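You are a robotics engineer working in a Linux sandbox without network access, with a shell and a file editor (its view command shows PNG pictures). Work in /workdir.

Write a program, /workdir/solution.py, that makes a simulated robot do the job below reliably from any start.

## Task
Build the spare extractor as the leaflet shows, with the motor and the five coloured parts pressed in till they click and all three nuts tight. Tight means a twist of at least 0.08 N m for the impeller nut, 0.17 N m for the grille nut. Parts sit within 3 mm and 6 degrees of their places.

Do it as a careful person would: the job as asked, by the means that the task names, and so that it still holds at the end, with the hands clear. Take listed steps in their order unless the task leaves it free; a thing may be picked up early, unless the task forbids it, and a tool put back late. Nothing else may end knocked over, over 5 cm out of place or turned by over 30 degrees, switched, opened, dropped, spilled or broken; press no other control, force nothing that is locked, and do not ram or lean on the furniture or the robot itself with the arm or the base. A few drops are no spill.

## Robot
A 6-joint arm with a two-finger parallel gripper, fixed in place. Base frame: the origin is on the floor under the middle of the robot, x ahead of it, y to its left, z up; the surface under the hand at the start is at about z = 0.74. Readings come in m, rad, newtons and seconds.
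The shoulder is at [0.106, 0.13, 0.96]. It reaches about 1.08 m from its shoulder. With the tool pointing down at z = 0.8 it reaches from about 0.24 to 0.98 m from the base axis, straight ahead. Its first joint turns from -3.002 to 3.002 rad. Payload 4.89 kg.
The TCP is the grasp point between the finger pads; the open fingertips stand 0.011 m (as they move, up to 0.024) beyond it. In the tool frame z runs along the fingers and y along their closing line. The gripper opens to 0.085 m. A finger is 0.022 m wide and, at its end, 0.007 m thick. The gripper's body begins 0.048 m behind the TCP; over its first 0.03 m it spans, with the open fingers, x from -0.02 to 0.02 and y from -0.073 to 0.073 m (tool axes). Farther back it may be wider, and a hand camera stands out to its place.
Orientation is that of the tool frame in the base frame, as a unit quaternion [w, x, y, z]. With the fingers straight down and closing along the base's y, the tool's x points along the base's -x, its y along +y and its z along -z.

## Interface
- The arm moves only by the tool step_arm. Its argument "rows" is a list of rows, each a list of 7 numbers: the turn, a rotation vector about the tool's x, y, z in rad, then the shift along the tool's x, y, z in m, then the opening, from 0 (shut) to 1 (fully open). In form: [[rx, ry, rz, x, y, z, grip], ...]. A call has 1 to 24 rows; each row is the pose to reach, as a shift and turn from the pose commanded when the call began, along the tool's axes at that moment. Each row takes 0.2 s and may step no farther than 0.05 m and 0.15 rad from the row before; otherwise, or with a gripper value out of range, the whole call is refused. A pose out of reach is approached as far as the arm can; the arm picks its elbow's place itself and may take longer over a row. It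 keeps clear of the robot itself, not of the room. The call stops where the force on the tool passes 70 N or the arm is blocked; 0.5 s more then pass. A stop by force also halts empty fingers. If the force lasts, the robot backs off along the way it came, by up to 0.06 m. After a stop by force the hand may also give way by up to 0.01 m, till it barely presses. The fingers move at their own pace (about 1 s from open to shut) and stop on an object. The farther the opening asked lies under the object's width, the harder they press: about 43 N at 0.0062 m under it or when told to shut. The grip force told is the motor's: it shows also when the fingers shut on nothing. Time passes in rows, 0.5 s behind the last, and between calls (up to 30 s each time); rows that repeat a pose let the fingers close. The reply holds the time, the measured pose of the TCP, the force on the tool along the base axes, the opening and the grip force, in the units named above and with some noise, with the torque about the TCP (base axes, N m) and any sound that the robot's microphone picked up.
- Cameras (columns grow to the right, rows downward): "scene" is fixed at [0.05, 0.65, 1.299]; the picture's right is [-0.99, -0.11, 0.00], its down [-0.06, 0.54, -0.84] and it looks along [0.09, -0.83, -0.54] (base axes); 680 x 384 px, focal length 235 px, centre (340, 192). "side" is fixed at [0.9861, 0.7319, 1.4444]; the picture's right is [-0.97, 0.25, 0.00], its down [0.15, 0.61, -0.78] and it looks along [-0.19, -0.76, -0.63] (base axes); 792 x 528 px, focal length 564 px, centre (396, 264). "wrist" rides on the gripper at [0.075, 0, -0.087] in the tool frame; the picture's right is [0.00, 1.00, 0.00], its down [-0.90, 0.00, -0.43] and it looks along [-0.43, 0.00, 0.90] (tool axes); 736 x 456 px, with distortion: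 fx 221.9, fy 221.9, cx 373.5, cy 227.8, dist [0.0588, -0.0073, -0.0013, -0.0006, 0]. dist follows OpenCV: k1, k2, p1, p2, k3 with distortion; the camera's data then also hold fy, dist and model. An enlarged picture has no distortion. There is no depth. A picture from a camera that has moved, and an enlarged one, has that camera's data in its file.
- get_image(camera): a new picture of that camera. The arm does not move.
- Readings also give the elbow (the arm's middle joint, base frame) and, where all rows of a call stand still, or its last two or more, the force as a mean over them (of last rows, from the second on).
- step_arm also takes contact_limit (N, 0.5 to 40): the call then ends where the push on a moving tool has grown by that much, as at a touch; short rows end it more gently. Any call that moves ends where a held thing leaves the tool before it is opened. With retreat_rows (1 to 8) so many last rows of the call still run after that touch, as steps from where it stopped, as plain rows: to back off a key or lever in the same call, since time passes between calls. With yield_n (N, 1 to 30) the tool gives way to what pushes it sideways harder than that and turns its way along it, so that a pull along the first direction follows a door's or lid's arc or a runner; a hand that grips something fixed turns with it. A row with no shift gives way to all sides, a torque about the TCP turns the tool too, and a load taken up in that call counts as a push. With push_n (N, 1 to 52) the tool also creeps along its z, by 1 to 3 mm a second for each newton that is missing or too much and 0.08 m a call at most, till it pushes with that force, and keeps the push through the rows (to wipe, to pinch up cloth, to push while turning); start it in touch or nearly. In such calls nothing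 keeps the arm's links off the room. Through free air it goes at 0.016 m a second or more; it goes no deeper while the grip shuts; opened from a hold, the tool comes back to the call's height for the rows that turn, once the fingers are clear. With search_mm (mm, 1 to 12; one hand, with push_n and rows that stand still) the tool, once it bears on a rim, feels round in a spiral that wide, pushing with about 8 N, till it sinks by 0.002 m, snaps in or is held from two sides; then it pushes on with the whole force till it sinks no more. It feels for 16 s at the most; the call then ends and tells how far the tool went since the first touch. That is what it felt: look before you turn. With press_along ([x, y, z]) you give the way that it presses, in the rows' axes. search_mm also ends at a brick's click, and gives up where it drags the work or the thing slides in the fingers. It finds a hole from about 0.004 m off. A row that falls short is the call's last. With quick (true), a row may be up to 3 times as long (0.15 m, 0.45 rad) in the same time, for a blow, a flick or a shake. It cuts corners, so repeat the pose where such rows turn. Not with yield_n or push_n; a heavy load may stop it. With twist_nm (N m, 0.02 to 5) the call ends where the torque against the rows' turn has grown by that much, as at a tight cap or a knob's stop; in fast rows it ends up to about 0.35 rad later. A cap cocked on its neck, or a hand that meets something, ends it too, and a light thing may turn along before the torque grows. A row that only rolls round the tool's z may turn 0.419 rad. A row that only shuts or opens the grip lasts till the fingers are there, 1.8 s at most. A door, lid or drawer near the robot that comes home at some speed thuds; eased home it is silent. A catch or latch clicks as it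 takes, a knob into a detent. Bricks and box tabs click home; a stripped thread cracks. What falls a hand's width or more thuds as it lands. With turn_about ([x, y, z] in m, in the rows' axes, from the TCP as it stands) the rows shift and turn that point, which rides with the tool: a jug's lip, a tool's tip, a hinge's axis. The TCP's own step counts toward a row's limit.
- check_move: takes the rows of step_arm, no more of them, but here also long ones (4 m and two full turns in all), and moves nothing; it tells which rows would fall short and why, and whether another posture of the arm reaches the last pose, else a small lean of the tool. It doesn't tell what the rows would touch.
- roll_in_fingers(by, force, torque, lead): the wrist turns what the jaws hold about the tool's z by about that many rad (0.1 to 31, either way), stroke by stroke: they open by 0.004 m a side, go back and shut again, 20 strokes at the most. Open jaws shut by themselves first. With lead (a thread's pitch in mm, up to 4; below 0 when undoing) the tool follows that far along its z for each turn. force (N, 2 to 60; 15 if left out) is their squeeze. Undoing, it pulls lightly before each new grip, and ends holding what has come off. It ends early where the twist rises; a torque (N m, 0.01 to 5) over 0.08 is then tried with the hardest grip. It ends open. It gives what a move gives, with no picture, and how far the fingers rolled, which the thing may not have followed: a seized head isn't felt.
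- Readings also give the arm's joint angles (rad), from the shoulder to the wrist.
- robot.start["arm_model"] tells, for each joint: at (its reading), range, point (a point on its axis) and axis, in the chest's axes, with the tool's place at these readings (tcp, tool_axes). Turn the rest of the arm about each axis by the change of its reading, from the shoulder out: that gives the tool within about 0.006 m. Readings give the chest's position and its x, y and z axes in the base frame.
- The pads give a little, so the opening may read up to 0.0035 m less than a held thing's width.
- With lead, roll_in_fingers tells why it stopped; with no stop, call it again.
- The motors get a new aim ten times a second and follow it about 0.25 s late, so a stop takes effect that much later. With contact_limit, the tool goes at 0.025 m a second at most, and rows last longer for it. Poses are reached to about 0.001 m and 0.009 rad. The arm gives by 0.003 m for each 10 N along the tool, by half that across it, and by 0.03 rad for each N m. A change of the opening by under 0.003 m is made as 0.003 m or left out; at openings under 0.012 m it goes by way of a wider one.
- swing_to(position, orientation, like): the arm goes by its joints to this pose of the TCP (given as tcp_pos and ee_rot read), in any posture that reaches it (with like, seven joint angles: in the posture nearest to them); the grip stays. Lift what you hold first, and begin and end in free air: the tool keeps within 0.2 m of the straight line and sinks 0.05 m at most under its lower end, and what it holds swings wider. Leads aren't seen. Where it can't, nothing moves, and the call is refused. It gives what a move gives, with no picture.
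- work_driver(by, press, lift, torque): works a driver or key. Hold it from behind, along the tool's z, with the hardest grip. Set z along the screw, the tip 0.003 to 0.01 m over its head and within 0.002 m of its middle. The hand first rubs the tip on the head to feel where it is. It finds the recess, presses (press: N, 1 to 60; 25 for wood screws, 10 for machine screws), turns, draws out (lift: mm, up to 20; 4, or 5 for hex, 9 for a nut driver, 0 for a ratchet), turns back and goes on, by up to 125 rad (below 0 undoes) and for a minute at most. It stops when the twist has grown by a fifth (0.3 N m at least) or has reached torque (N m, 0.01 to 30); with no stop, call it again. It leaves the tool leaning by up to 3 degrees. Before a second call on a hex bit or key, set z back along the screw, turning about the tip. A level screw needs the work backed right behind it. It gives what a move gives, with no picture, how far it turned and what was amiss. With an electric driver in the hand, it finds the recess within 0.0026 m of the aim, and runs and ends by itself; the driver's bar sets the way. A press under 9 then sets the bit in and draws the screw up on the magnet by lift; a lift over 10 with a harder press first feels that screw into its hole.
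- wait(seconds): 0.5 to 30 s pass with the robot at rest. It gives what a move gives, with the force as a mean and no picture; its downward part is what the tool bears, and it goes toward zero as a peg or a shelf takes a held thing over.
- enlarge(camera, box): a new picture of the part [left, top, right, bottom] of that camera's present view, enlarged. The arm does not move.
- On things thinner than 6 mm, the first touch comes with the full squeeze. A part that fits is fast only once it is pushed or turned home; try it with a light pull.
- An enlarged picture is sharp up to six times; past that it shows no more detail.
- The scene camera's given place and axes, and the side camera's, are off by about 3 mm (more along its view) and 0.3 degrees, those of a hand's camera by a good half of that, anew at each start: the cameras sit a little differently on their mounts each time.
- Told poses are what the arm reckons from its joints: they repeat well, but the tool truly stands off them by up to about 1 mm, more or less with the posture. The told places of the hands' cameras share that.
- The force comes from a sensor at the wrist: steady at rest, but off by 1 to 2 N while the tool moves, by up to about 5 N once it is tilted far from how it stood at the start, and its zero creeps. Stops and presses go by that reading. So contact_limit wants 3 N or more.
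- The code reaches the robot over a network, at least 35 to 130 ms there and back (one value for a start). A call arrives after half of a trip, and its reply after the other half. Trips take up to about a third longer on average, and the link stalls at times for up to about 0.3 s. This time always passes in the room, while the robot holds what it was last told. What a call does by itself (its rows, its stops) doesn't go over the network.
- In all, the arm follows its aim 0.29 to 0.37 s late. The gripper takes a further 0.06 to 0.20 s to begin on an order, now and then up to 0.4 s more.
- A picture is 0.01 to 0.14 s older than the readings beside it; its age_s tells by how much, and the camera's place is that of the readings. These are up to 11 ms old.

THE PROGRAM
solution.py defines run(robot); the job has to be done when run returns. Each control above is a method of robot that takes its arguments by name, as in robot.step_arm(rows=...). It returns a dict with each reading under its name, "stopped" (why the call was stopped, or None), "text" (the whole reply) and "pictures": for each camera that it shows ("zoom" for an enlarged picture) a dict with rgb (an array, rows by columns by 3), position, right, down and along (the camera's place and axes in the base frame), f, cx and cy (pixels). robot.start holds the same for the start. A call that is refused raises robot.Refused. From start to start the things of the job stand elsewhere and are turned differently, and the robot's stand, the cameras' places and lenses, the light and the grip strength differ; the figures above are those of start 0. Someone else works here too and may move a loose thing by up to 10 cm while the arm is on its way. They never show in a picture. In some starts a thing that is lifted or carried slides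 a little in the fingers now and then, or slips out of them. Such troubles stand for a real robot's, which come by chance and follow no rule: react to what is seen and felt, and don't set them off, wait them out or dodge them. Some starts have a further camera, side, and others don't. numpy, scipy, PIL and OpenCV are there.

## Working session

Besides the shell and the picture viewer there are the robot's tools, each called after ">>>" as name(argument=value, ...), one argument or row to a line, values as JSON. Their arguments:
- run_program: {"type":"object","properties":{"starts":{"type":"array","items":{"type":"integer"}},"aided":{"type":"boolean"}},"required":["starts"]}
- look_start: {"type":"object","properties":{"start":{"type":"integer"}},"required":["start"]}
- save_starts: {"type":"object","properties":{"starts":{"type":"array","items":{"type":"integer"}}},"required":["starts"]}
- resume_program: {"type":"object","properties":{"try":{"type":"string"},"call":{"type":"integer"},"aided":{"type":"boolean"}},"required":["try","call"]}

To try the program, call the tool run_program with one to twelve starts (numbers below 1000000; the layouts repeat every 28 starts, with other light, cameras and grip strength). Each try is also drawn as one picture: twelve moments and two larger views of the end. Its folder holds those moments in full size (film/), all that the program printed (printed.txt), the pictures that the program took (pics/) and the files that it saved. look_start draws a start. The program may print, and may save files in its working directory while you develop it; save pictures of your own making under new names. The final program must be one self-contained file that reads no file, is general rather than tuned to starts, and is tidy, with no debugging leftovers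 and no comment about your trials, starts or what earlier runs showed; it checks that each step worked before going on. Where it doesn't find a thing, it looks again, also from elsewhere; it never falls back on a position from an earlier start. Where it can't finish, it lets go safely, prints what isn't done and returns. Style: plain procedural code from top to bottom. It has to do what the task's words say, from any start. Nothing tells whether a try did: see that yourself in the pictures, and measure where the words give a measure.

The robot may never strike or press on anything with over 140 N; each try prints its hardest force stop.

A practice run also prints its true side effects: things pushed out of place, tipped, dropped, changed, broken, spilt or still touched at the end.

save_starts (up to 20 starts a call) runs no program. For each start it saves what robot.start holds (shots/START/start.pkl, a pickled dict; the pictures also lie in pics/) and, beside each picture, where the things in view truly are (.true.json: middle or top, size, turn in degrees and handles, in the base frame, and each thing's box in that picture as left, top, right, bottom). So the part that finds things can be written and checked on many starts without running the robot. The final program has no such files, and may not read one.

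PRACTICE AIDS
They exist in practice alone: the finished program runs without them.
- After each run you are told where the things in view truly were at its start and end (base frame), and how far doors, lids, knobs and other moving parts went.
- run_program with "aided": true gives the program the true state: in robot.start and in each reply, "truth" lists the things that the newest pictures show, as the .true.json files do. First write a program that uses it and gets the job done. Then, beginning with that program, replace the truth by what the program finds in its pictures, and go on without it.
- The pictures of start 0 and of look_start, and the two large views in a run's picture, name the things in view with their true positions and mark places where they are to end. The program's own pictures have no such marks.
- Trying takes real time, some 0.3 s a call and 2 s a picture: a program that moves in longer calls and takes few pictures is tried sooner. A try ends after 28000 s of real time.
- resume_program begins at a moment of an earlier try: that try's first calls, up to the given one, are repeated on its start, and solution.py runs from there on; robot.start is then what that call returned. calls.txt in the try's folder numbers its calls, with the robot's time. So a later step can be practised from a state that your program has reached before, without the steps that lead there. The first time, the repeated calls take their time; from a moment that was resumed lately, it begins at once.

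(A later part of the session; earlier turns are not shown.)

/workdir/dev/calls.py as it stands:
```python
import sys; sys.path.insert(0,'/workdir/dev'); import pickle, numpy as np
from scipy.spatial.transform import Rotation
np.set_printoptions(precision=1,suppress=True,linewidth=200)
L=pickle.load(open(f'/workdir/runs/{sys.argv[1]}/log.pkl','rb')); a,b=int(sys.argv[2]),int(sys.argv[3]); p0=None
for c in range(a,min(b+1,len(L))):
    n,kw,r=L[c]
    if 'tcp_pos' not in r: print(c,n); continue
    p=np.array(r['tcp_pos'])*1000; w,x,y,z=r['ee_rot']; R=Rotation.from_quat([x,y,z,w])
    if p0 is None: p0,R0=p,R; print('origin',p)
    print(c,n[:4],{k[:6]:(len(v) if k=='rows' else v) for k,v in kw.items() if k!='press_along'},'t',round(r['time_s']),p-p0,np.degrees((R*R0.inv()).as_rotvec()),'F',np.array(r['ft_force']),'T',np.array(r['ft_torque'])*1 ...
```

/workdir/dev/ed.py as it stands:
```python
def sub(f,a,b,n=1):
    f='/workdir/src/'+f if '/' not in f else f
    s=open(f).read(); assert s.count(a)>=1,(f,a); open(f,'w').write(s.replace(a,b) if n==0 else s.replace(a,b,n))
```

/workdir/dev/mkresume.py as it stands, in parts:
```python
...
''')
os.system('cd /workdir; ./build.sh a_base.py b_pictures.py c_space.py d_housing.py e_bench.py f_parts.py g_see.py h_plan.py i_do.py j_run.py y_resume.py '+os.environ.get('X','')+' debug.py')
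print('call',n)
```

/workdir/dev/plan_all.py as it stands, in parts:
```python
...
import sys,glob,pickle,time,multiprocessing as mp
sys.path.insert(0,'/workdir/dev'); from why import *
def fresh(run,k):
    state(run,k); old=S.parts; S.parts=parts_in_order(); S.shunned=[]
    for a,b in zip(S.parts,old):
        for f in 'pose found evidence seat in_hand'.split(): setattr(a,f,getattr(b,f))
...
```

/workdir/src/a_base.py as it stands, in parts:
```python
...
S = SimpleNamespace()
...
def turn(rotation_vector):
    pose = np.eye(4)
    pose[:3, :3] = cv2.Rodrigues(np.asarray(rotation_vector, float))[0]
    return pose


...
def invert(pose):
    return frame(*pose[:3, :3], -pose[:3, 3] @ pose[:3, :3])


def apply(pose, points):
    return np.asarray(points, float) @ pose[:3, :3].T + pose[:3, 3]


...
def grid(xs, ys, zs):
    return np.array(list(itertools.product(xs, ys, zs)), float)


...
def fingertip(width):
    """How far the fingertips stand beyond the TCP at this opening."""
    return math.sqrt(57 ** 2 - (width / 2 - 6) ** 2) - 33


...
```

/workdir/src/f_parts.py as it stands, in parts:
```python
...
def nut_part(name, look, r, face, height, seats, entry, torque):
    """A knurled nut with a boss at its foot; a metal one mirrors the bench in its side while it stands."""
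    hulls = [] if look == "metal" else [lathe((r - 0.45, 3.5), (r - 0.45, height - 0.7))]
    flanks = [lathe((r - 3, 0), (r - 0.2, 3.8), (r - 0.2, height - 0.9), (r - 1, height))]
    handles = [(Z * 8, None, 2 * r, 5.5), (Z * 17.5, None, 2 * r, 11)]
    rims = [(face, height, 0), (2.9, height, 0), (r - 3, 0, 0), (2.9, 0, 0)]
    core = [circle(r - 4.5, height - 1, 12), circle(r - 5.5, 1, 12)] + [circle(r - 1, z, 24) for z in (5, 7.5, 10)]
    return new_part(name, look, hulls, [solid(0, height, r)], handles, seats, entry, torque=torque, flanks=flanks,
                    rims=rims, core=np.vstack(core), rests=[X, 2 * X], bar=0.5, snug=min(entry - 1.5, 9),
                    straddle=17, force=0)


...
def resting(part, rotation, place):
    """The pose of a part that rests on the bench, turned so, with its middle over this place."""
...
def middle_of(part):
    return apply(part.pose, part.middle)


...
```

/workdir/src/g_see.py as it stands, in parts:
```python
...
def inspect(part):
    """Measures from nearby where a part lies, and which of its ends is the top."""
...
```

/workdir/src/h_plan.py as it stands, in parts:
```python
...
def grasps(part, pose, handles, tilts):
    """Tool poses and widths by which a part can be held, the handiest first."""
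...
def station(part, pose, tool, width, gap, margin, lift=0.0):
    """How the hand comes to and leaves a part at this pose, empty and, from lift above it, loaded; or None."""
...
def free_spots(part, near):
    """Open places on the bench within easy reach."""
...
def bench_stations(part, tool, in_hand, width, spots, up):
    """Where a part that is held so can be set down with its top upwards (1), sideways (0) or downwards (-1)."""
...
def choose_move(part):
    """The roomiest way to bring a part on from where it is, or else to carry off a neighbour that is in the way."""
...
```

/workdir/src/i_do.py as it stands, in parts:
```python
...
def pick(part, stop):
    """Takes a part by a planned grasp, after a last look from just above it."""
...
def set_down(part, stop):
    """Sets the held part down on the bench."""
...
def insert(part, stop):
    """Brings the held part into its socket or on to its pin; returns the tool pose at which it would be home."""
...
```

```bash
cd /workdir; cat > src/z_exp2.py <<'E'


def turn_over(part):
    inspect(part)
    spots = free_spots(part, part.pose[:3, 3])
    for tool, width in grasps(part, part.pose, part.handles, (45, 50)):
        S.patience = 400
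        start = station(part, part.pose, tool, width, 7, 5)
        goal = start and next(bench_stations(part, tool, invert(tool) @ part.pose, width, spots, -1), None)
        if goal:
            pick(part, start); set_down(part, goal)
            print(part.name, 'turned', part.pose[:3, 2], middle_of(part))
            return
    print('no way', part.name)


_inst = install
def install(part):
    if part.name == 'impeller nut':
        for i in (8, 11):
            p = S.parts[i]
            turn_over(p)
        for i in (8, 11):
            p = S.parts[i]
            p.pose, p.found = resting(p, np.eye(4), p.pose[:3, 3] + [40, 30, 0]), False
    _inst(part)
E
X=z_exp2.py python dev/mkresume.py 040_start127 'impeller nut0' 4
```

```text
2008 /workdir/solution.py
call 100
```

>>> resume_program(
  try="040_start127",
  call=709,
  aided=true,
)

```text
start 127: the program ran to its end; ended at 2107 s after 215 calls; force stops 0; side effects: none; picture: runs/042_start127/film.png
truly, at the start (base frame, m): inlet ring middle [0.718, -0.446, 0.754], turned 118.0 degrees; fan impeller middle [0.87, -0.175, 0.752], turned 89.0 degrees; fan grille middle [0.717, 0.249, 0.766], turned -106.0 degrees; timer module middle [0.856, -0.048, 0.751], turned 175.0 degrees; humidity sensor middle [0.711, -0.165, 0.749], turned -58.0 degrees; terminal block middle [0.596, -0.387, 0.748], turned -111.0 degrees; motor capacitor middle [0.604, 0.083, 0.75], turned -37.0 degrees; pilot lamp middle [0.524, 0.159, 0.747], turned 120.0 degrees; fan motor middle [0.716, -0.267, 0.76], turned -24.0 degrees; impeller nut middle [0.516, 0.081, 0.746], turned 86.0 degrees; grille nut middle [0.553, -0.157, 0.747], turned 99.0 degrees; grille nut middle [0.604, 0.004, 0.747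], turned 134.0 degrees
truly, at the end (base frame, m): inlet ring middle [0.73, 0.0, 0.813], turned 155.0 degrees; fan impeller middle [0.73, 0.002, 0.819], turned 94.0 degrees; fan grille middle [0.73, 0.0, 0.825], turned -90.0 degrees; timer module middle [0.66, 0.066, 0.813], turned 90.0 degrees; humidity sensor middle [0.66, -0.068, 0.813], turned -90.0 degrees; terminal block middle [0.802, 0.064, 0.813], turned 90.0 degrees; motor capacitor middle [0.798, -0.068, 0.813], turned 111.0 degrees; pilot lamp middle [0.655, 0.0, 0.813], turned 126.0 degrees; fan motor middle [0.73, 0.0, 0.8], turned 91.0 degrees; impeller nut middle [0.73, 0.0, 0.838], turned 120.0 degrees; grille nut middle [0.73, -0.076, 0.839], turned -28.0 degrees; grille nut middle [0.73, 0.076, 0.839], turned 131.0 degrees; extractor fan leaflet middle [1.063, -0.035, 0.873], turned -94.0 degrees
no way impeller nut
no way second grille nut
done
calls 216 pictures 42 robot time 2106.4 cpu 18
```

```bash
cd /workdir; cut -c1-170 runs/042_start127/trace.txt | grep -vE 'HEARD|roll |inhand|hover|STOPPED the twist' | head -80
```

```text
4 identify impeller nut q 0.91 sup 0.91 like 1.00 out 0.00 seen 1.00 up -0.00 grain 0.14 err [ 0.34 -0.31  0.04] 0.50
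7 identify second grille nut q 0.71 sup 0.80 like 1.00 out 0.16 seen 1.00 up 0.00 grain 0.14 err [-0.52  0.01  0.03] 0.50
10 identify impeller nut q 0.61 sup 0.61 like 1.00 out 0.00 seen 1.00 up 0.00 grain 0.19 err [0.06 0.17 0.04] 0.50
13 identify impeller nut q 0.89 sup 0.89 like 1.00 out 0.00 seen 1.00 up 0.00 grain 0.14 err [ 0.28 -0.33  0.04] 0.50
13 move impeller nut 0.00 -0.71 26 40 None [ 0.  0. 32.] [ 0.  0. 24.]
21 grip impeller nut 25.60 26 [-0.4  0.6 -1.1]
30 setdown impeller nut -0.13
35 identify impeller nut q 0.81 sup 0.81 like 1.00 out 0.00 seen 1.00 up 1.00 grain 0.14 err [ 0.3  -1.29 -0.52] 0.50
35 move impeller nut 0.00 -1.00 26 40 (0, 0, 32) [ 0.  0. 32.] [ 0.  0. 24.]
43 grip impeller nut 25.60 26 [ 0.1 -0.2 -0.3]
49 seat impeller nut sup 0.77 share 0.41 [0.07 0.1  0.03]
55 touch impeller nut 5.80
55 insert impeller nut 0 0 5.80 [-0.37 -0.09] [ 0.  -0.8 -1. ]
73 top impeller nut 0.31 False
74 pressed impeller nut 0.31 False
77 identify grille q 0.90 sup 0.90 like 1.00 out 0.00 seen 0.90 up 1.00 grain 1.03 err [-0.17 -0.69 -0.52] 0.45
77 move grille 0.00 -1.00 48 62 (0, 0, 0) [ 0.  0. 32.] [ 0.  0. 24.]
87 grip grille 48.10 48 [-0.5 -0.7 -0.7]
96 touch grille 0.51
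96 insert grille 0 0 0.51 [ 0.12 -0.21] [ 0.3 -0.6 -0.8]
101 top grille -0.30 False
102 pressed grille -0.30 False
106 identify first grille nut q 0.99 sup 0.99 like 1.00 out 0.01 seen 1.00 up 1.00 grain 0.14 err [-0.05 -0.06 -0.02] 0.50
106 move first grille nut 0.00 -1.00 24 38 (-76.0, 0, 33) [ 0.  0. 60.] [ 0.  0. 24.]
116 grip first grille nut 23.20 24 [ 0.2 -0.3 -1.3]
124 touch first grille nut 4.60
124 insert first grille nut 0 0 4.60 [ 0.43 -0.17] [ 0.1 -0.5 -0.2]
144 top first grille nut -0.06 False
145 pressed first grille nut -0.06 False
148 identify second grille nut q 0.41 sup 0.45 like 1.00 out 0.10 seen 1.00 up 0.00 grain 0.19 err [-0.74  0.88  0.03] 0.50
153 identify second grille nut q 0.85 sup 0.85 like 1.00 out 0.00 seen 1.00 up -0.00 grain 0.26 err [-1.28 -0.72  0.03] 0.50
156 identify second grille nut q 0.62 sup 0.71 like 1.00 out 0.18 seen 1.00 up 0.00 grain 0.14 err [-0.77  0.19  0.03] 0.50
156 move second grille nut 0.00 -0.71 24 38 None [ 0.  0. 32.] [ 0.  0. 24.]
163 grip second grille nut 23.20 24 [-0.6  0.9 -1.1]
170 setdown second grille nut 0.01
175 identify second grille nut q 0.91 sup 0.95 like 1.00 out 0.06 seen 1.00 up 1.00 grain 0.14 err [-0.57 -0.59 -0.02] 0.50
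175 move second grille nut 0.00 -1.00 24 38 (76.0, 0, 33) [ 0.  0. 32.] [ 0.  0. 24.]
184 grip second grille nut 23.60 24 [ 0.   0.4 -0.1]
195 touch second grille nut 4.81
195 insert second grille nut 0 0 4.81 [-0.04 -0.23] [ 0.  -0.5 -0.5]
213 top second grille nut 0.04 False
214 pressed second grille nut 0.04 False
```

```bash
cd /workdir; python dev/drops.py 000 | cut -c1-130
```

```text
024_start2 142 humidity sensor dt 9 h 61 from pick 96 v 0 -> (array([14., 39.,  9.]), 90)
027_start2 227 timer dt 5 h 60 from pick 1 v 0 -> (array([ 14., -70.,  13.]), 180)
027_start2 679 inlet ring dt 4 h 190 from pick 32 v 144 -> (array([-37., -15.,  14.]), 0)
027_start2 697 inlet ring dt 4 h 193 from pick 84 v 160 -> (array([-56.,  23.,  14.]), 0)
029_start61 497 motor dt 48 h 110 from pick 394 v 58 -> (array([ 0.,  0., 60.]), 0)
029_start65 166 humidity sensor dt 3 h 81 from pick 8 v 33 -> (array([ 2., 52.,  9.]), 90)
029_start66 83 terminal block dt 6 h 107 from pick 17 v 49 -> (array([31.,  6.,  8.]), 90)
029_start66 99 terminal block dt 4 h 57 from pick 24 v 0 -> (array([2., 2., 8.]), 90)
029_start66 182 humidity sensor dt 6 h 52 from pick 137 v 45 -> (array([  3., -45.,   9.]), 90)
029_start68 378 capacitor dt 6 h 136 from pick 28 v 86 -> (array([-1007.,  1234.,  -730.]), 90)
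029_start70 152 humidity sensor dt 10 h 62 from pick 94 v 0 -> (array([-10.,  30.,  13.]), 0)
032_start75 464 capacitor dt 4 h 146 from pick 136 v 148 -> (array([-106.,  126.,   13.]), 0)
032_start75 544 motor dt 6 h 61 from pick 151 v 0 -> (array([ 49., -55.,  20.]), 90)
032_start78 69 terminal block dt 4 h 49 from pick 107 v 130 -> (array([-80.,  41.,   8.]), 90)
032_start78 224 humidity sensor dt 4 h 128 from pick 107 v 108 -> (array([49., 41., 13.]), 0)
032_start80 63 terminal block dt 5 h 48 from pick 264 v 0 -> (array([-5.,  1.,  8.]), 90)
032_start81 164 humidity sensor dt 5 h 65 from pick 21 v 12 -> (array([24.,  0.,  9.]), 90)
032_start81 501 motor dt 4 h 161 from pick 125 v 148 -> (array([-15.,  17.,  20.]), 90)
032_start83 499 motor dt 46 h 88 from pick 325 v 0 -> (array([-1., -0., 60.]), 0)
037_start105 510 motor dt 3 h 190 from pick 10 v 129 -> (array([-37., -44.,  20.]), 90)
037_start105 604 inlet ring dt 2 h 62 from pick 0 v 0 -> (array([-34., -36.,  14.]), 0)
037_start106 510 motor dt 4 h 72 from pick 11 v 8 -> (array([-28., -53.,  20.]), 90)
037_start85 153 humidity sensor dt 5 h 120 from pick 302 v 156 -> (array([-36., -64.,  13.]), 0)
037_start85 167 humidity sensor dt 3 h 116 from pick 95 v 149 -> (array([-34., -60.,  13.]), 0)
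037_start87 564 motor dt 2 h 76 from pick 1 v 0 -> (array([-2., -1., 40.]), 0)
037_start90 290 timer dt 4 h 137 from pick 186 v 159 -> (array([-76., -22.,  13.]), 0)
037_start96 360 capacitor dt 7 h 53 from pick 32 v 0 -> (array([ -2., -18.,  13.]), 0)
038_start117 459 motor dt 3 h 190 from pick 4 v 137 -> None
038_start117 595 impeller dt 4 h 153 from pick 112 v 152 -> None
038_start122 360 capacitor dt 3 h 146 from pick 55 v 164 -> None
038_start126 98 terminal block dt 5 h 146 from pick 77 v 41 -> None
038_start126 141 terminal block dt 4 h 70 from pick 1 v 1 -> None
038_start126 252 humidity sensor dt 4 h 116 from pick 93 v 63 -> None
038_start126 637 inlet ring dt 4 h 179 from pick 62 v 135 -> None
038_start127 452 motor dt 4 h 190 from pick 144 v 147 -> None
038_start129 172 humidity sensor dt 7 h 52 from pick 1 v 0 -> None
038_start129 756 second grille nut dt 2 h 49 from pick 0 v 0 -> None
038_start132 253 timer dt 4 h 71 from pick 13 v 14 -> None
```

```bash
cd /workdir; cat > /tmp/e.py <<'E'
import sys; sys.path.insert(0,'/workdir/dev')
from ed import sub
sub('f_parts.py','''    handles = [(Z * 8, None, 2 * r, 5.5), (Z * 17.5, None, 2 * r, 11)]
''','''    handles = [(Z * z, None, 2 * r, dip) for z, dip in ((8, 5.5), (17.5, 11), (height - 17.5, 11))]
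''')
E
python /tmp/e.py; cat > /tmp/t6.py <<'E'
import sys; sys.path.insert(0,'/workdir/dev')
from plan_all import *
for i in (8,11):
    fresh('040_start127','impeller nut0'); part=S.parts[i]
    for rest in (turn(X*math.pi), turn(X*math.pi/2), np.eye(4)):
        part.pose=resting(part,rest,middle_of(part))
        m=choose_move(part)
        if m is None: print(part.name,rest[2,2],'none'); continue
        mv,a,b=m; ih=invert(a.pose)@a.tool
        print(part.name,round(rest[2,2]),mv.name,'tilt',round(a.tool[2,2],2),'->',round(b.pose[2,2],2),b.seat, apply(ih,grid((-11,11),[0],[fingertip(a.width)])).round(1).tolist())
E
python /tmp/t6.py; X=z_exp2.py python dev/mkresume.py 040_start127 'impeller nut0' 4
```

```text
impeller nut -1 impeller nut tilt -0.71 -> -0.0 None [[5.0, -1.3, 11.1], [-10.0, 2.7, -4.5]]
impeller nut 0 impeller nut tilt -0.71 -> 1.0 None [[0.0, -10.9, 17.5], [0.0, 4.6, 1.9]]
impeller nut 1 impeller nut tilt -1.0 -> 1.0 (0, 0, 32) [[10.6, 2.8, 2.5], [-10.6, -2.8, 2.5]]
second grille nut -1 second grille nut tilt -0.71 -> -0.0 None [[5.3, 3.1, 12.1], [-8.1, -4.7, -3.5]]
second grille nut 0 second grille nut tilt -0.71 -> 1.0 None [[0.0, -10.0, 17.5], [0.0, 5.6, 1.9]]
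second grille nut 1 second grille nut tilt -1.0 -> 1.0 (-76.0, 0, 33) [[9.5, -5.5, 2.5], [-9.5, 5.5, 2.5]]
2008 /workdir/solution.py
call 100
```

>>> resume_program(
  try="040_start127",
  call=709,
  aided=true,
)

```text
start 127: the program ran to its end; ended at 5155 s after 510 calls; force stops 0; side effects: fn spinner is still touched; picture: runs/043_start127/film.png
truly, at the start (base frame, m): inlet ring middle [0.718, -0.446, 0.754], turned 118.0 degrees; fan impeller middle [0.87, -0.175, 0.752], turned 89.0 degrees; fan grille middle [0.717, 0.249, 0.766], turned -106.0 degrees; timer module middle [0.856, -0.048, 0.751], turned 175.0 degrees; humidity sensor middle [0.711, -0.165, 0.749], turned -58.0 degrees; terminal block middle [0.596, -0.387, 0.748], turned -111.0 degrees; motor capacitor middle [0.604, 0.083, 0.75], turned -37.0 degrees; pilot lamp middle [0.524, 0.159, 0.747], turned 120.0 degrees; fan motor middle [0.716, -0.267, 0.76], turned -24.0 degrees; impeller nut middle [0.516, 0.081, 0.746], turned 86.0 degrees; grille nut middle [0.553, -0.157, 0.747], turned 99.0 degrees; grille nut middle [0.604, 0.004, 0.747], turned 134.0 degrees
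truly, at the end (base frame, m): inlet ring middle [0.73, 0.0, 0.813], turned 155.0 degrees; fan impeller middle [0.731, 0.001, 0.819], turned 58.0 degrees; fan grille middle [0.717, 0.249, 0.766], turned -106.0 degrees; timer module middle [0.66, 0.066, 0.813], turned 90.0 degrees; humidity sensor middle [0.66, -0.068, 0.813], turned -90.0 degrees; terminal block middle [0.802, 0.064, 0.813], turned 90.0 degrees; motor capacitor middle [0.798, -0.068, 0.813], turned 111.0 degrees; pilot lamp middle [0.655, 0.0, 0.813], turned 126.0 degrees; fan motor middle [0.73, 0.0, 0.8], turned 92.0 degrees; impeller nut middle [0.73, 0.001, 0.838], turned -131.0 degrees; grille nut middle [0.559, -0.18, 0.747], turned -171.0 degrees; grille nut middle [0.604, 0.004, 0.747], turned 134.0 degrees; extractor fan leaflet middle [1.063, -0.035, 0.873], turned -94.0 degrees
impeller nut turned [-0. -0. -1.] [539.86 359.87 746.52]
second grille nut turned [ 0.  0. -1.] [ 559.9  -180.06  747.02]
the impeller nut did not go home
the impeller nut did not go home
the impeller nut did not go home
the impeller nut did not go home
the arm was stopped: out of reach
the arm was stopped: out of reach
the arm was stopped: out of reach
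the arm was stopped: out of reach
the arm was stopped: out of reach
the arm was stopped: out of reach
the impeller nut could not be built in
the arm was stopped: out of reach
the arm was stopped: out of reach
the arm was stopped: out of reach
calls 511 pictures 47 robot time 5155.2 cpu 19
```

```bash
cd /workdir; cut -c1-170 runs/043_start127/trace.txt | grep -vE 'HEARD|roll |STOPPED the twist| (touch|top|seat) ' | head -90
```

```text
4 identify impeller nut q 0.91 sup 0.91 like 1.00 out 0.00 seen 1.00 up 0.00 grain 0.14 err [ 0.34 -0.31  0.04] 0.50
7 hover impeller nut q 0.87 sup 0.87 like 1.00 out 0.00 seen 1.00 up 0.00 grain 0.12 err [ 0.67 -0.89 -0.03] [-0.32  0.58  0.  ]
13 grip impeller nut 25.30 26 [-0.5 -1.5  1.6]
16 inhand impeller nut q 0.76 sup 0.76 like 1.00 out 0.00 seen 1.00 up -1.00 grain 0.10 err [ 0.22  1.03 -0.51] [ 0.99  0.08 -0.04] 198 478 170 firm
19 setdown impeller nut 0.06
24 identify second grille nut q 0.69 sup 0.69 like 1.00 out 0.01 seen 1.00 up 0.00 grain 0.14 err None 0.50
26 hover second grille nut q 0.37 sup 0.37 like 1.00 out 0.00 seen 1.00 up 0.00 grain 0.12 err None [-0.43 -0.34 -0.  ]
32 grip second grille nut 23.20 24 [ 0.  -1.5  1.9]
36 inhand second grille nut q 0.97 sup 0.99 like 0.98 out 0.00 seen 1.00 up -1.00 grain 0.10 err None [-0.84  0.12 -0.  ] 11 134 254 firm
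42 setdown second grille nut -0.37
47 identify impeller nut q 0.81 sup 0.81 like 1.00 out 0.00 seen 1.00 up -1.00 grain 0.19 err None 0.50
48 identify second grille nut q 0.14 sup 0.35 like 0.40 out 0.00 seen 0.75 up 1.00 grain 0.33 err None 0.50
51 identify impeller nut q 0.83 sup 0.83 like 1.00 out 0.00 seen 1.00 up 1.00 grain 0.14 err None 0.53
51 move impeller nut 0.00 -1.00 26 40 (0, 0, 32) [ 0.  0. 32.] [ 0.  0. 24.]
54 hover impeller nut q 0.70 sup 0.70 like 1.00 out 0.00 seen 1.00 up 1.00 grain 0.12 err None [-1.36 -0.21 -0.  ]
59 grip impeller nut 26.00 26 [ 0.2 -0.7 -0.3]
62 inhand impeller nut q 0.77 sup 0.77 like 1.00 out 0.00 seen 1.00 up 1.00 grain 0.10 err [ 1.59 -0.69  0.18] [0.56 0.03 0.11] 226 205 331 firm
66 inhand impeller nut q 0.63 sup 0.76 like 0.83 out 0.00 seen 1.00 up 1.00 grain 0.10 err [ 1.7  -0.38  0.17] [-0.04  0.07  0.1 ] 226 211 340 firm
70 STOPPED stopped in row 6: it sank and bears again, or is held from two sides; the commanded pose is now the measured one
70 push 8 [-1.1   0.48 57.98] [ 0.1 -0.6  0.4]
72 feel impeller nut -0.24 [-1.16  0.36] [ 0.15  0.01 -0.11] [-2.   0.1  5.5]
73 insert impeller nut 0 0 -0.24 [-1.16  0.36] [-1.4 -0.1  3.4]
127 pressed impeller nut 0.18 False
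134 grip impeller nut 25.60 26 [-0.3 -0.1 -0.6]
135 STOPPED it has come off its thread and is still held
137 TROUBLE the impeller nut did not go home
140 inhand impeller nut q 0.74 sup 0.74 like 1.00 out 0.00 seen 1.00 up 1.00 grain 0.10 err [ 0.89 -1.31 -0.1 ] [ 0.71 -0.11  0.14] 249 223 313 firm
143 setdown impeller nut -0.42
148 identify impeller nut q 0.85 sup 0.85 like 1.00 out 0.00 seen 1.00 up 1.00 grain 0.14 err [-1.2  -0.51 -0.52] 0.50
148 move impeller nut 0.00 -1.00 26 40 (0, 0, 32) [ 0.  0. 32.] [ 0.  0. 24.]
150 hover impeller nut q 0.71 sup 0.71 like 1.00 out 0.00 seen 1.00 up 1.00 grain 0.12 err [ 0.24 -1.53 -0.46] [-1.44  1.02 -0.  ]
154 grip impeller nut 26.00 26 [-0.2 -0.3 -1.2]
157 inhand impeller nut q 0.77 sup 0.77 like 1.00 out 0.00 seen 1.00 up 1.00 grain 0.10 err [ 0.91 -0.58  0.34] [ 0.12 -0.21  0.07] 235 222 330 firm
161 inhand impeller nut q 0.53 sup 0.77 like 0.69 out 0.00 seen 1.00 up 1.00 grain 0.10 err [ 0.32 -1.16 -0.04] [-0.22  0.22  0.03] 234 238 331 firm
165 STOPPED stopped in row 6: it sank and bears again, or is held from two sides; the commanded pose is now the measured one
165 push 8 [-0.9  -0.32 58.08] [0.2 0.1 0.1]
167 feel impeller nut -0.18 [-1.18 -0.28] [ 0.04  0.12 -0.3 ] [-1.4 -0.1  5.9]
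168 insert impeller nut 0 0 -0.18 [-1.18 -0.28] [-1.2 -0.1  3.8]
202 pressed impeller nut -0.26 False
209 grip impeller nut 25.30 26 [ 0.7  0.2 -0.3]
210 STOPPED it has come off its thread and is still held
213 TROUBLE the impeller nut did not go home
216 inhand impeller nut q 0.73 sup 0.73 like 1.00 out 0.00 seen 1.00 up 1.00 grain 0.10 err [ 0.7  -1.58 -0.12] [1.21 0.17 0.13] 228 199 313 firm
222 setdown impeller nut 0.10
227 identify impeller nut q 0.85 sup 0.85 like 1.00 out 0.00 seen 1.00 up 1.00 grain 0.14 err None 0.50
227 move impeller nut 0.00 -1.00 26 40 (0, 0, 32) [ 0.  0. 32.] [ 0.  0. 24.]
229 hover impeller nut q 0.69 sup 0.69 like 1.00 out 0.00 seen 1.00 up 1.00 grain 0.12 err None [-0.65  1.44  0.  ]
235 grip impeller nut 25.30 26 [ 1.  -0.4 -0.1]
238 inhand impeller nut q 0.70 sup 0.70 like 1.00 out 0.00 seen 1.00 up 1.00 grain 0.10 err [ 1.12 -2.07 -0.12] [0.5  0.4  0.11] 242 203 305 firm
242 inhand impeller nut q 0.39 sup 0.71 like 0.55 out 0.00 seen 1.00 up 1.00 grain 0.10 err [ 1.34 -1.88 -0.32] [-0.22 -0.66  0.1 ] 256 204 309 firm
245 STOPPED stopped in row 6: it sank and bears again, or is held from two sides; the commanded pose is now the measured one
245 push 8 [-1.8   1.68 58.48] [ 1.  -0.7  0.6]
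247 feel impeller nut 0.17 [-2.19  1.38] [-0.06  0.36 -0.17] [-0.8  0.2  6.4]
249 insert impeller nut 0 0 0.17 [-2.09  1.28] [ 0.5 -0.1  2.5]
293 pressed impeller nut 0.01 False
300 grip impeller nut 25.60 26 [ 1.  0. -1.]
301 STOPPED it has come off its thread and is still held
304 TROUBLE the impeller nut did not go home
307 inhand impeller nut q 0.68 sup 0.70 like 0.99 out 0.04 seen 1.00 up 1.00 grain 0.10 err [ 0.01 -2.3   0.33] [-1.41  0.83  0.05] 248 502 315 firm
310 setdown impeller nut -0.05
315 identify impeller nut q 0.85 sup 0.85 like 1.00 out 0.00 seen 1.00 up 1.00 grain 0.14 err None 0.50
315 move impeller nut 0.00 -1.00 26 40 (0, 0, 32) [ 0.  0. 32.] [ 0.  0. 24.]
320 hover impeller nut q 0.69 sup 0.70 like 0.98 out 0.00 seen 1.00 up 1.00 grain 0.12 err None [-1.79  0.68  0.  ]
324 grip impeller nut 26.00 26 [ 0.6  0.5 -0.6]
327 inhand impeller nut q 0.74 sup 0.74 like 1.00 out 0.00 seen 1.00 up 1.00 grain 0.10 err [ 2.42 -0.18 -0.79] [1.14 0.38 0.14] 249 188 322 firm
331 inhand impeller nut q 0.57 sup 0.71 like 0.80 out 0.00 seen 1.00 up 1.00 grain 0.10 err [ 2.43 -0.82 -0.45] [ 0.13 -0.27  0.14] 274 216 268 firm
336 STOPPED stopped in row 6: it sank and bears again, or is held from two sides; the commanded pose is now the measured one
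336 push 8 [-1.6   0.78 58.78] [ 1.  -0.3  0.1]
338 feel impeller nut 0.47 [-2.59  0.41] [-0.2  -0.01  0.19] [ 0.7  0.2 -0.3]
338 insert impeller nut 0 0 0.47 [-2.59  0.41] [ 0.7  0.2 -0.3]
387 pressed impeller nut 0.08 False
392 grip impeller nut 25.30 26 [0.6 0.6 1.5]
393 STOPPED it has come off its thread and is still held
395 TROUBLE the impeller nut did not go home
398 inhand impeller nut q 0.69 sup 0.69 like 1.00 out 0.00 seen 1.00 up 1.00 grain 0.10 err [ 1.57 -0.37 -0.54] [-0.1   0.13  0.11] 252 191 323 firm
404 setdown impeller nut 0.52
409 identify impeller nut q 0.85 sup 0.85 like 1.00 out 0.00 seen 1.00 up 1.00 grain 0.14 err [-0.27 -0.52 -0.52] 0.50
409 move impeller nut 0.00 -1.00 26 40 (0, 0, 32) [ 0.  0. 32.] [ 0.  0. 24.]
414 hover impeller nut q 0.68 sup 0.68 like 1.00 out 0.00 seen 1.00 up 1.00 grain 0.12 err [ 0.25 -1.61 -0.46] [-0.52  1.09 -0.  ]
420 grip impeller nut 25.30 26 [ 0.6  1.  -1.1]
423 inhand impeller nut q 0.78 sup 0.78 like 1.00 out 0.00 seen 1.00 up 1.00 grain 0.10 err [ 0.65 -1.7   0.26] [0.34 0.12 0.09] 198 170 319 firm
427 inhand impeller nut q 0.37 sup 0.77 like 0.48 out 0.00 seen 1.00 up 1.00 grain 0.10 err [ 0.84 -1.45  0.84] [-0.14 -0.16  0.08] 207 183 173 firm
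431 STOPPED stopped in row 6: it sank and bears again, or is held from two sides; the commanded pose is now the measured one
431 push 8 [-0.5   1.18 57.88] [ 0.1  0.7 -0.7]
433 feel impeller nut -0.37 [-0.81  1.5 ] [ 0.18  0.21 -0.16] [-1.2  1.1  5.3]
434 insert impeller nut 0 0 -0.37 [-0.81  1.5 ] [0.  1.  1.4]
476 pressed impeller nut 0.03 False
483 grip impeller nut 26.00 26 [ 0.4  0.5 -1.4]
484 STOPPED it has come off its thread and is still held
486 TROUBLE the arm was stopped: out of reach
```

```bash
cd /workdir; tail -22 runs/043_start127/trace.txt | cut -c1-220; python dev/calls.py 043_start127 476 492 | cut -c1-260
```

```text
433 feel impeller nut -0.37 [-0.81  1.5 ] [ 0.18  0.21 -0.16] [-1.2  1.1  5.3]
434 insert impeller nut 0 0 -0.37 [-0.81  1.5 ] [0.  1.  1.4]
435 roll impeller nut 17.63 0.30 [-0.4  -1.1   0.83] None
440 roll impeller nut 17.63 0.30 [ 0.1  -1.2   2.13] None
442 roll impeller nut 17.63 0.30 [-0.6  -1.    2.93] None
447 roll impeller nut 17.63 0.30 [-0.5  -1.1   3.13] None
449 roll impeller nut 17.63 0.30 [ 0.8  -1.3   1.13] None
454 roll impeller nut 17.63 0.30 [ 1.1  -0.6   2.73] None
459 roll impeller nut 17.63 0.30 [-0.3  -1.6   3.63] None
464 roll impeller nut 17.63 0.30 [ 0.4  -1.2   2.03] None
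469 roll impeller nut 17.63 0.30 [-0.1  -1.3   1.53] None
475 top impeller nut 0.03 False
476 pressed impeller nut 0.03 False
483 grip impeller nut 26.00 26 [ 0.4  0.5 -1.4]
484 STOPPED it has come off its thread and is still held
484 unroll 26.00 5.70
486 TROUBLE the arm was stopped: out of reach
492 TROUBLE the arm was stopped: out of reach
494 TROUBLE the arm was stopped: out of reach
496 TROUBLE the arm was stopped: out of reach
498 TROUBLE the arm was stopped: out of reach
500 TROUBLE the arm was stopped: out of reach
origin [729.5   2.3 902.9]
476 step {'rows': 5} t 5106 [0. 0. 0.] [0. 0. 0.] F [ 0.5  1.  -1.8] T [-18.   5.   0.] w 17.7 
477 step {'rows': 5} t 5108 [  0.8  -0.1 -13.6] [ 0.   0.4 -3.7] F [ 0.5  1.  -0.8] T [-17.   6.   2.] w 34.4 
478 step {'rows': 8, 'contac': 8} t 5111 [  1.   -0.3 -43.8] [ 0.   0.4 -3.7] F [ 0.5  0.9 -0.9] T [-16.   7.   2.] w 34.4 
479 step {'rows': 3} t 5112 [  0.1   0.  -45.7] [ 0.   0.4 -3.7] F [ 1.   0.7 -1. ] T [-13.  13.   2.] w 34.4 
480 step {'rows': 3} t 5113 [  1.1  -0.1 -45.7] [ 0.   0.4 -3.7] F [ 0.6  1.2 -1.2] T [-20.   6.   1.] w 34.4 
481 step {'rows': 3} t 5114 [  0.   -0.3 -46. ] [ 0.   0.4 -3.7] F [ 0.5  0.9 -1.6] T [-16.   6.   0.] w 34.4 
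482 step {'rows': 1} t 5116 [  0.   -0.3 -45.9] [-0.1  0.4 -4.3] F [ 0.3  0.7 -1.6] T [-12.   3.   0.] w 26.0 
483 step {'rows': 3} t 5118 [  0.   -0.3 -45.9] [-0.1  0.4 -4.3] F [ 0.4  0.5 -1.4] T [-10.   5.   1.] w 26.0 
484 roll {'by': -25, 'force': 30, 'lead': -0.8} t 5127 [  1.5  -1.8 -39.9] [  -0.3    0.3 -174. ] F [ 0.6  0.8 -1.1] T [-16.   7.   0.] w 26.0 ts thread and is still 
485 step {'rows': 1} t 5128 [  1.5  -1.8 -39.9] [  -0.3    0.3 -174. ] F [ 0.6  0.8 -1.2] T [-15.   8.   0.] w 26.0 
486 step {'rows': 24} t 5130 [  2.   -1.1 -38.8] [  -0.5    0.  -150.8] F [ 1.4 -2.3 -1.8] T [-25.   9.  -1.] w 26.0 
487 step {'rows': 3} t 5131 [  2.1  -1.  -38.8] [  -0.5    0.  -150.8] F [ 1.5 -2.4 -1.9] T [-22.   6.   0.] w 26.0 
488 step {'rows': 3} t 5132 [  2.1  -1.  -38.8] [  -0.5    0.  -150.8] F [ 0.5 -2.  -1.9] T [-23.   8.  -1.] w 26.0 
489 step {'rows': 3} t 5134 [  2.2  -1.  -38.8] [  -0.5    0.  -150.8] F [ 0.8 -1.9 -1.7] T [-24.  10.  -1.] w 26.0 
490 step {'rows': 3} t 5135 [  2.2  -1.2 -38.8] [  -0.3    0.3 -150.9] F [ 0.7  0.2 -1.8] T [-15.   8.   0.] w 26.0 
491 step {'rows': 1} t 5136 [  2.2  -1.2 -38.8] [  -0.3    0.3 -150.9] F [ 0.6  0.8 -1.8] T [-15.   9.  -1.] w 34.0 
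492 step {'rows': 24} t 5137 [  2.4  -0.3 -39. ] [  -0.3    0.3 -150.9] F [ 0.3  0.8 -1.2] T [-16.   3.   0.] w 34.0 
```

```bash
cd /workdir; cat src/a_base.py
```

```text
"""Builds the extractor fan that the leaflet shows.

The hand camera finds the housing and the loose parts by fitting their outlines to its pictures.
Each part is stood up if it lies, carried to its seat, lowered by touch and pressed or screwed home.
Lengths are in millimetres; a pose is a 4 x 4 matrix in the base frame.
"""
import itertools
import math
import re
from types import SimpleNamespace

import cv2
import numpy as np
from scipy.spatial.transform import Rotation

X, Y, Z = np.eye(3)
DEG = math.pi / 180

# Arm: upper arm, forearm, sideways offset of the wrist, wrist link and tool length.
UPPER, FORE, SIDE, WRIST, TOOL = 425.0, 392.0, 134.0, 100.0, 242.2
JOINT_LOW = np.array([-2.9, -0.35, 0.1, -0.4, 0.45, -3.0])
JOINT_HIGH = np.array([2.9, 1.9, 2.7, 3.3, 2.7, 3.0])
OPEN = 85.0

# The post on the robot's stand, from the shoulder's axis, and the room that the arm has to leave round it.
POST_OFFSET, POST_RADIUS = np.array([-161.0, -176.0]), 45.0

# Housing frame: origin in the middle of the plate's top, x along the studs, y towards the leaflet.
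PLATE_HEIGHT, PLATE_HALF, STUD_X, SOCKET_HEIGHT, PITCH = 59.0, 95.0, 76.0, 8.6, 0.8
SOCKETS = [(-64, 72, 20.6, 8.6, 2.35), (68, -70, 13.6, 9.6, 2.35), (-66, -70, 18.6, 11.6, 2.35),
           (0, -75, 7.4, None, 3.0), (68, 68, 10.4, None, 3.0)]

# Logarithms of red and of blue over green, less those of the bench.
TINTS = {"red": (1.15, -0.15), "orange": (0.67, -0.8), "yellow": (0.26, -0.95), "green": (-0.44, -0.52),
         "teal": (-0.69, -0.06), "blue": (-0.28, 0.39)}

# Gap between a pad and the part before the jaws shut, and least distance of the hand from other things.
ROOMS = [(7, 5), (4, 2.5), (2.2, 1), (1.5, 0.3)]

# What is known of the robot, the room and the parts; begin() sets it up.
S = SimpleNamespace()


class Trouble(Exception):
    """A step did not go as planned."""


# ---------------------------------------------------------------- geometry

def unit(v):
    return v / (np.linalg.norm(v, axis=-1, keepdims=True) + 1e-12)


def shift(v):
    pose = np.eye(4)
    pose[:3, 3] = v
    return pose


def turn(rotation_vector):
    pose = np.eye(4)
    pose[:3, :3] = cv2.Rodrigues(np.asarray(rotation_vector, float))[0]
    return pose


def turn_about(point, rotation_vector):
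    return shift(point) @ turn(rotation_vector) @ shift(-point)


def frame(x, y, z, origin):
    pose = np.eye(4)
    pose[:3] = np.column_stack([x, y, z, origin])
    return pose


def invert(pose):
    return frame(*pose[:3, :3], -pose[:3, 3] @ pose[:3, :3])


def apply(pose, points):
    return np.asarray(points, float) @ pose[:3, :3].T + pose[:3, 3]


def heading(angle):
    return np.array([math.cos(angle), math.sin(angle), 0.0])


def rotation_of(pose):
    return Rotation.from_matrix(pose[:3, :3]).as_rotvec()


def gap_between(a, b):
    """Distance and angle between two poses."""
    cosine = (np.sum(a[:3, :3] * b[:3, :3]) - 1) / 2
    return np.linalg.norm(a[:3, 3] - b[:3, 3]), math.acos(min(1.0, max(-1.0, cosine)))


def circle(radius, z, count, x=0.0, y=0.0):
    angles = (np.arange(count) + 0.3) * 2 * math.pi / count
    return np.column_stack([x + radius * np.cos(angles), y + radius * np.sin(angles), np.full(count, z)])


def grid(xs, ys, zs):
    return np.array(list(itertools.product(xs, ys, zs)), float)


def solid(low, high, half_x, half_y=None, x=0.0, y=0.0, bore=0.0):
    """An upright box, or a cylinder if half_y is left out, with a bore if one is given."""
    if half_y is None:
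        return [x, y, (low + high) / 2, 0, 0, (high - low) / 2, half_x, bore]
    return [x, y, (low + high) / 2, half_x, half_y, (high - low) / 2, 0, bore]


# ---------------------------------------------------------------- arm and hand

def arm_frames(joints):
    """Elbow, the three wrist joints and the tool pose at these joint angles."""
    q1, q2, q3, q4, q5, q6 = joints
    out, side, pitch = heading(q1), heading(q1 + math.pi / 2), q2 + q3 - q4
    elbow = S.base + UPPER * (out * math.sin(q2) + Z * math.cos(q2))
    first = elbow + FORE * (out * math.sin(q2 + q3) + Z * math.cos(q2 + q3))
    second = first + SIDE * side
    third = second + WRIST * (out * math.cos(pitch) - Z * math.sin(pitch))
    tool = turn(Z * q1) @ turn(Y * pitch) @ turn(X * (math.pi / 2 - q5)) @ turn(-Z * q6) @ np.diag([-1., 1, -1, 1])
    tool[:3, 3] = third + TOOL * tool[:3, 2]
    return elbow, first, second, third, tool


def joints_for(tool):
    """Joint angles, elbow up, that reach this tool pose; None if there are none."""
    wrist = tool[:3, 3] - TOOL * tool[:3, 2] - S.base
    radius = math.hypot(wrist[0], wrist[1])
    if radius < 2 * SIDE:
        return None
    q1 = math.atan2(wrist[1], wrist[0]) - math.asin(SIDE / radius)
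    out, side, along = heading(q1), heading(q1 + math.pi / 2), tool[:3, 2]
    pitch = math.atan2(-along @ out, -along[2])
    a = math.sqrt(radius ** 2 - SIDE ** 2) - WRIST * math.cos(pitch)
    b = wrist[2] + WRIST * math.sin(pitch)
    bend = (a * a + b * b - UPPER ** 2 - FORE ** 2) / (2 * UPPER * FORE)
    if abs(bend) > 1:
        return None
    q3 = math.acos(bend)
    q2 = math.atan2(a, b) - math.atan2(FORE * math.sin(q3), UPPER + FORE * math.cos(q3))
    link = out * math.cos(pitch) - Z * math.sin(pitch)
    q6 = math.atan2(link @ tool[:3, 1], -link @ tool[:3, 0])
    joints = np.array([q1, q2, q3, q2 + q3 - pitch, math.acos(min(1.0, max(-1.0, along @ side))), q6])
    return joints if np.all(joints >= JOINT_LOW) and np.all(joints <= JOINT_HIGH) else None


def fingertip(width):
    """How far the fingertips stand beyond the TCP at this opening."""
    return math.sqrt(57 ** 2 - (width / 2 - 6) ** 2) - 33


def bar(start, end, radius, half_x):
    """Spheres (x, y, z, radius) that fill a link of the hand, given by its two ends in y and z."""
    start, end, reach = np.array(start, float), np.array(end, float), half_x - 0.8 * radius
    along = np.linspace(start, end, int(np.linalg.norm(end - start) / (1.4 * radius)) + 2)
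    across = np.linspace(-reach, reach, int(2 * reach / (1.6 * radius)) + 2) if reach > 1 else [0.0]
    return [[x, y, z, radius] for x in across for y, z in along]


def hand_spheres(width):
    """The hand at this opening as spheres in the tool frame."""
    width = round(width)
    if width not in S.hands:
        y, tip, swing = width / 2, fingertip(width), (38 - 45 * width / OPEN) * DEG
        knuckle, crank = (y + 25.5, tip - 51), (30.6 + 31.8 * math.cos(swing), -83.5 + 31.8 * math.sin(swing))
        finger = np.array([[x, y + dy, tip, 0] for x in (-11, 0, 11) for dy in (0, 7)]
                          + bar((y + 3.5, tip - 3.5), (y + 3.5, tip - 36), 3.5, 11)
                          + bar((y + 8.5, tip - 10), (y + 9, tip - 38), 4.5, 11)
                          + bar((y + 9, tip - 44), knuckle, 7, 14) + bar(knuckle, crank, 8, 14)
                          + bar(crank, (30.6, -83.5), 9, 14) + bar((y + 7.5, tip - 44.5), (13.2, -77.5), 6.5, 19.5))
        body = (bar((-30, -62), (30, -62), 14, 21) + bar((-26, -88), (26, -88), 20, 34)
                + [[0, 0, z, 44] for z in range(-125, -250, -30)]
                + [[-42, v, z, 17] for v in (-12, 12) for z in (-94, -114)])
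        camera = [[x, v, z, 11] for v in (-7, 7)
                  for x, z in ((72, -101), (78, -111), (93, -104), (85, -89), (55, -110))]
        S.hands[width] = np.vstack([finger, finger * [1, -1, 1, 1], body, camera])
    return S.hands[width]


def robot_spheres(joints, width):
    """Hand, wrist and forearm as spheres in the base frame, and the tool pose."""
    elbow, first, second, third, tool = arm_frames(joints)
    hand = hand_spheres(width)
    forearm = np.vstack([np.linspace(first, elbow, 9), np.linspace(1.27 * first - 0.27 * second, first, 3)])
    wrist = np.vstack([np.linspace(first, second, 4), np.linspace(1.2 * second - 0.2 * third, third, 4)])
    radii = np.r_[hand[:, 3], np.full(len(forearm), 63.0), np.full(len(wrist), 56.0)]
    return np.vstack([apply(tool, hand[:, :3]), forearm, wrist]), radii, tool
```

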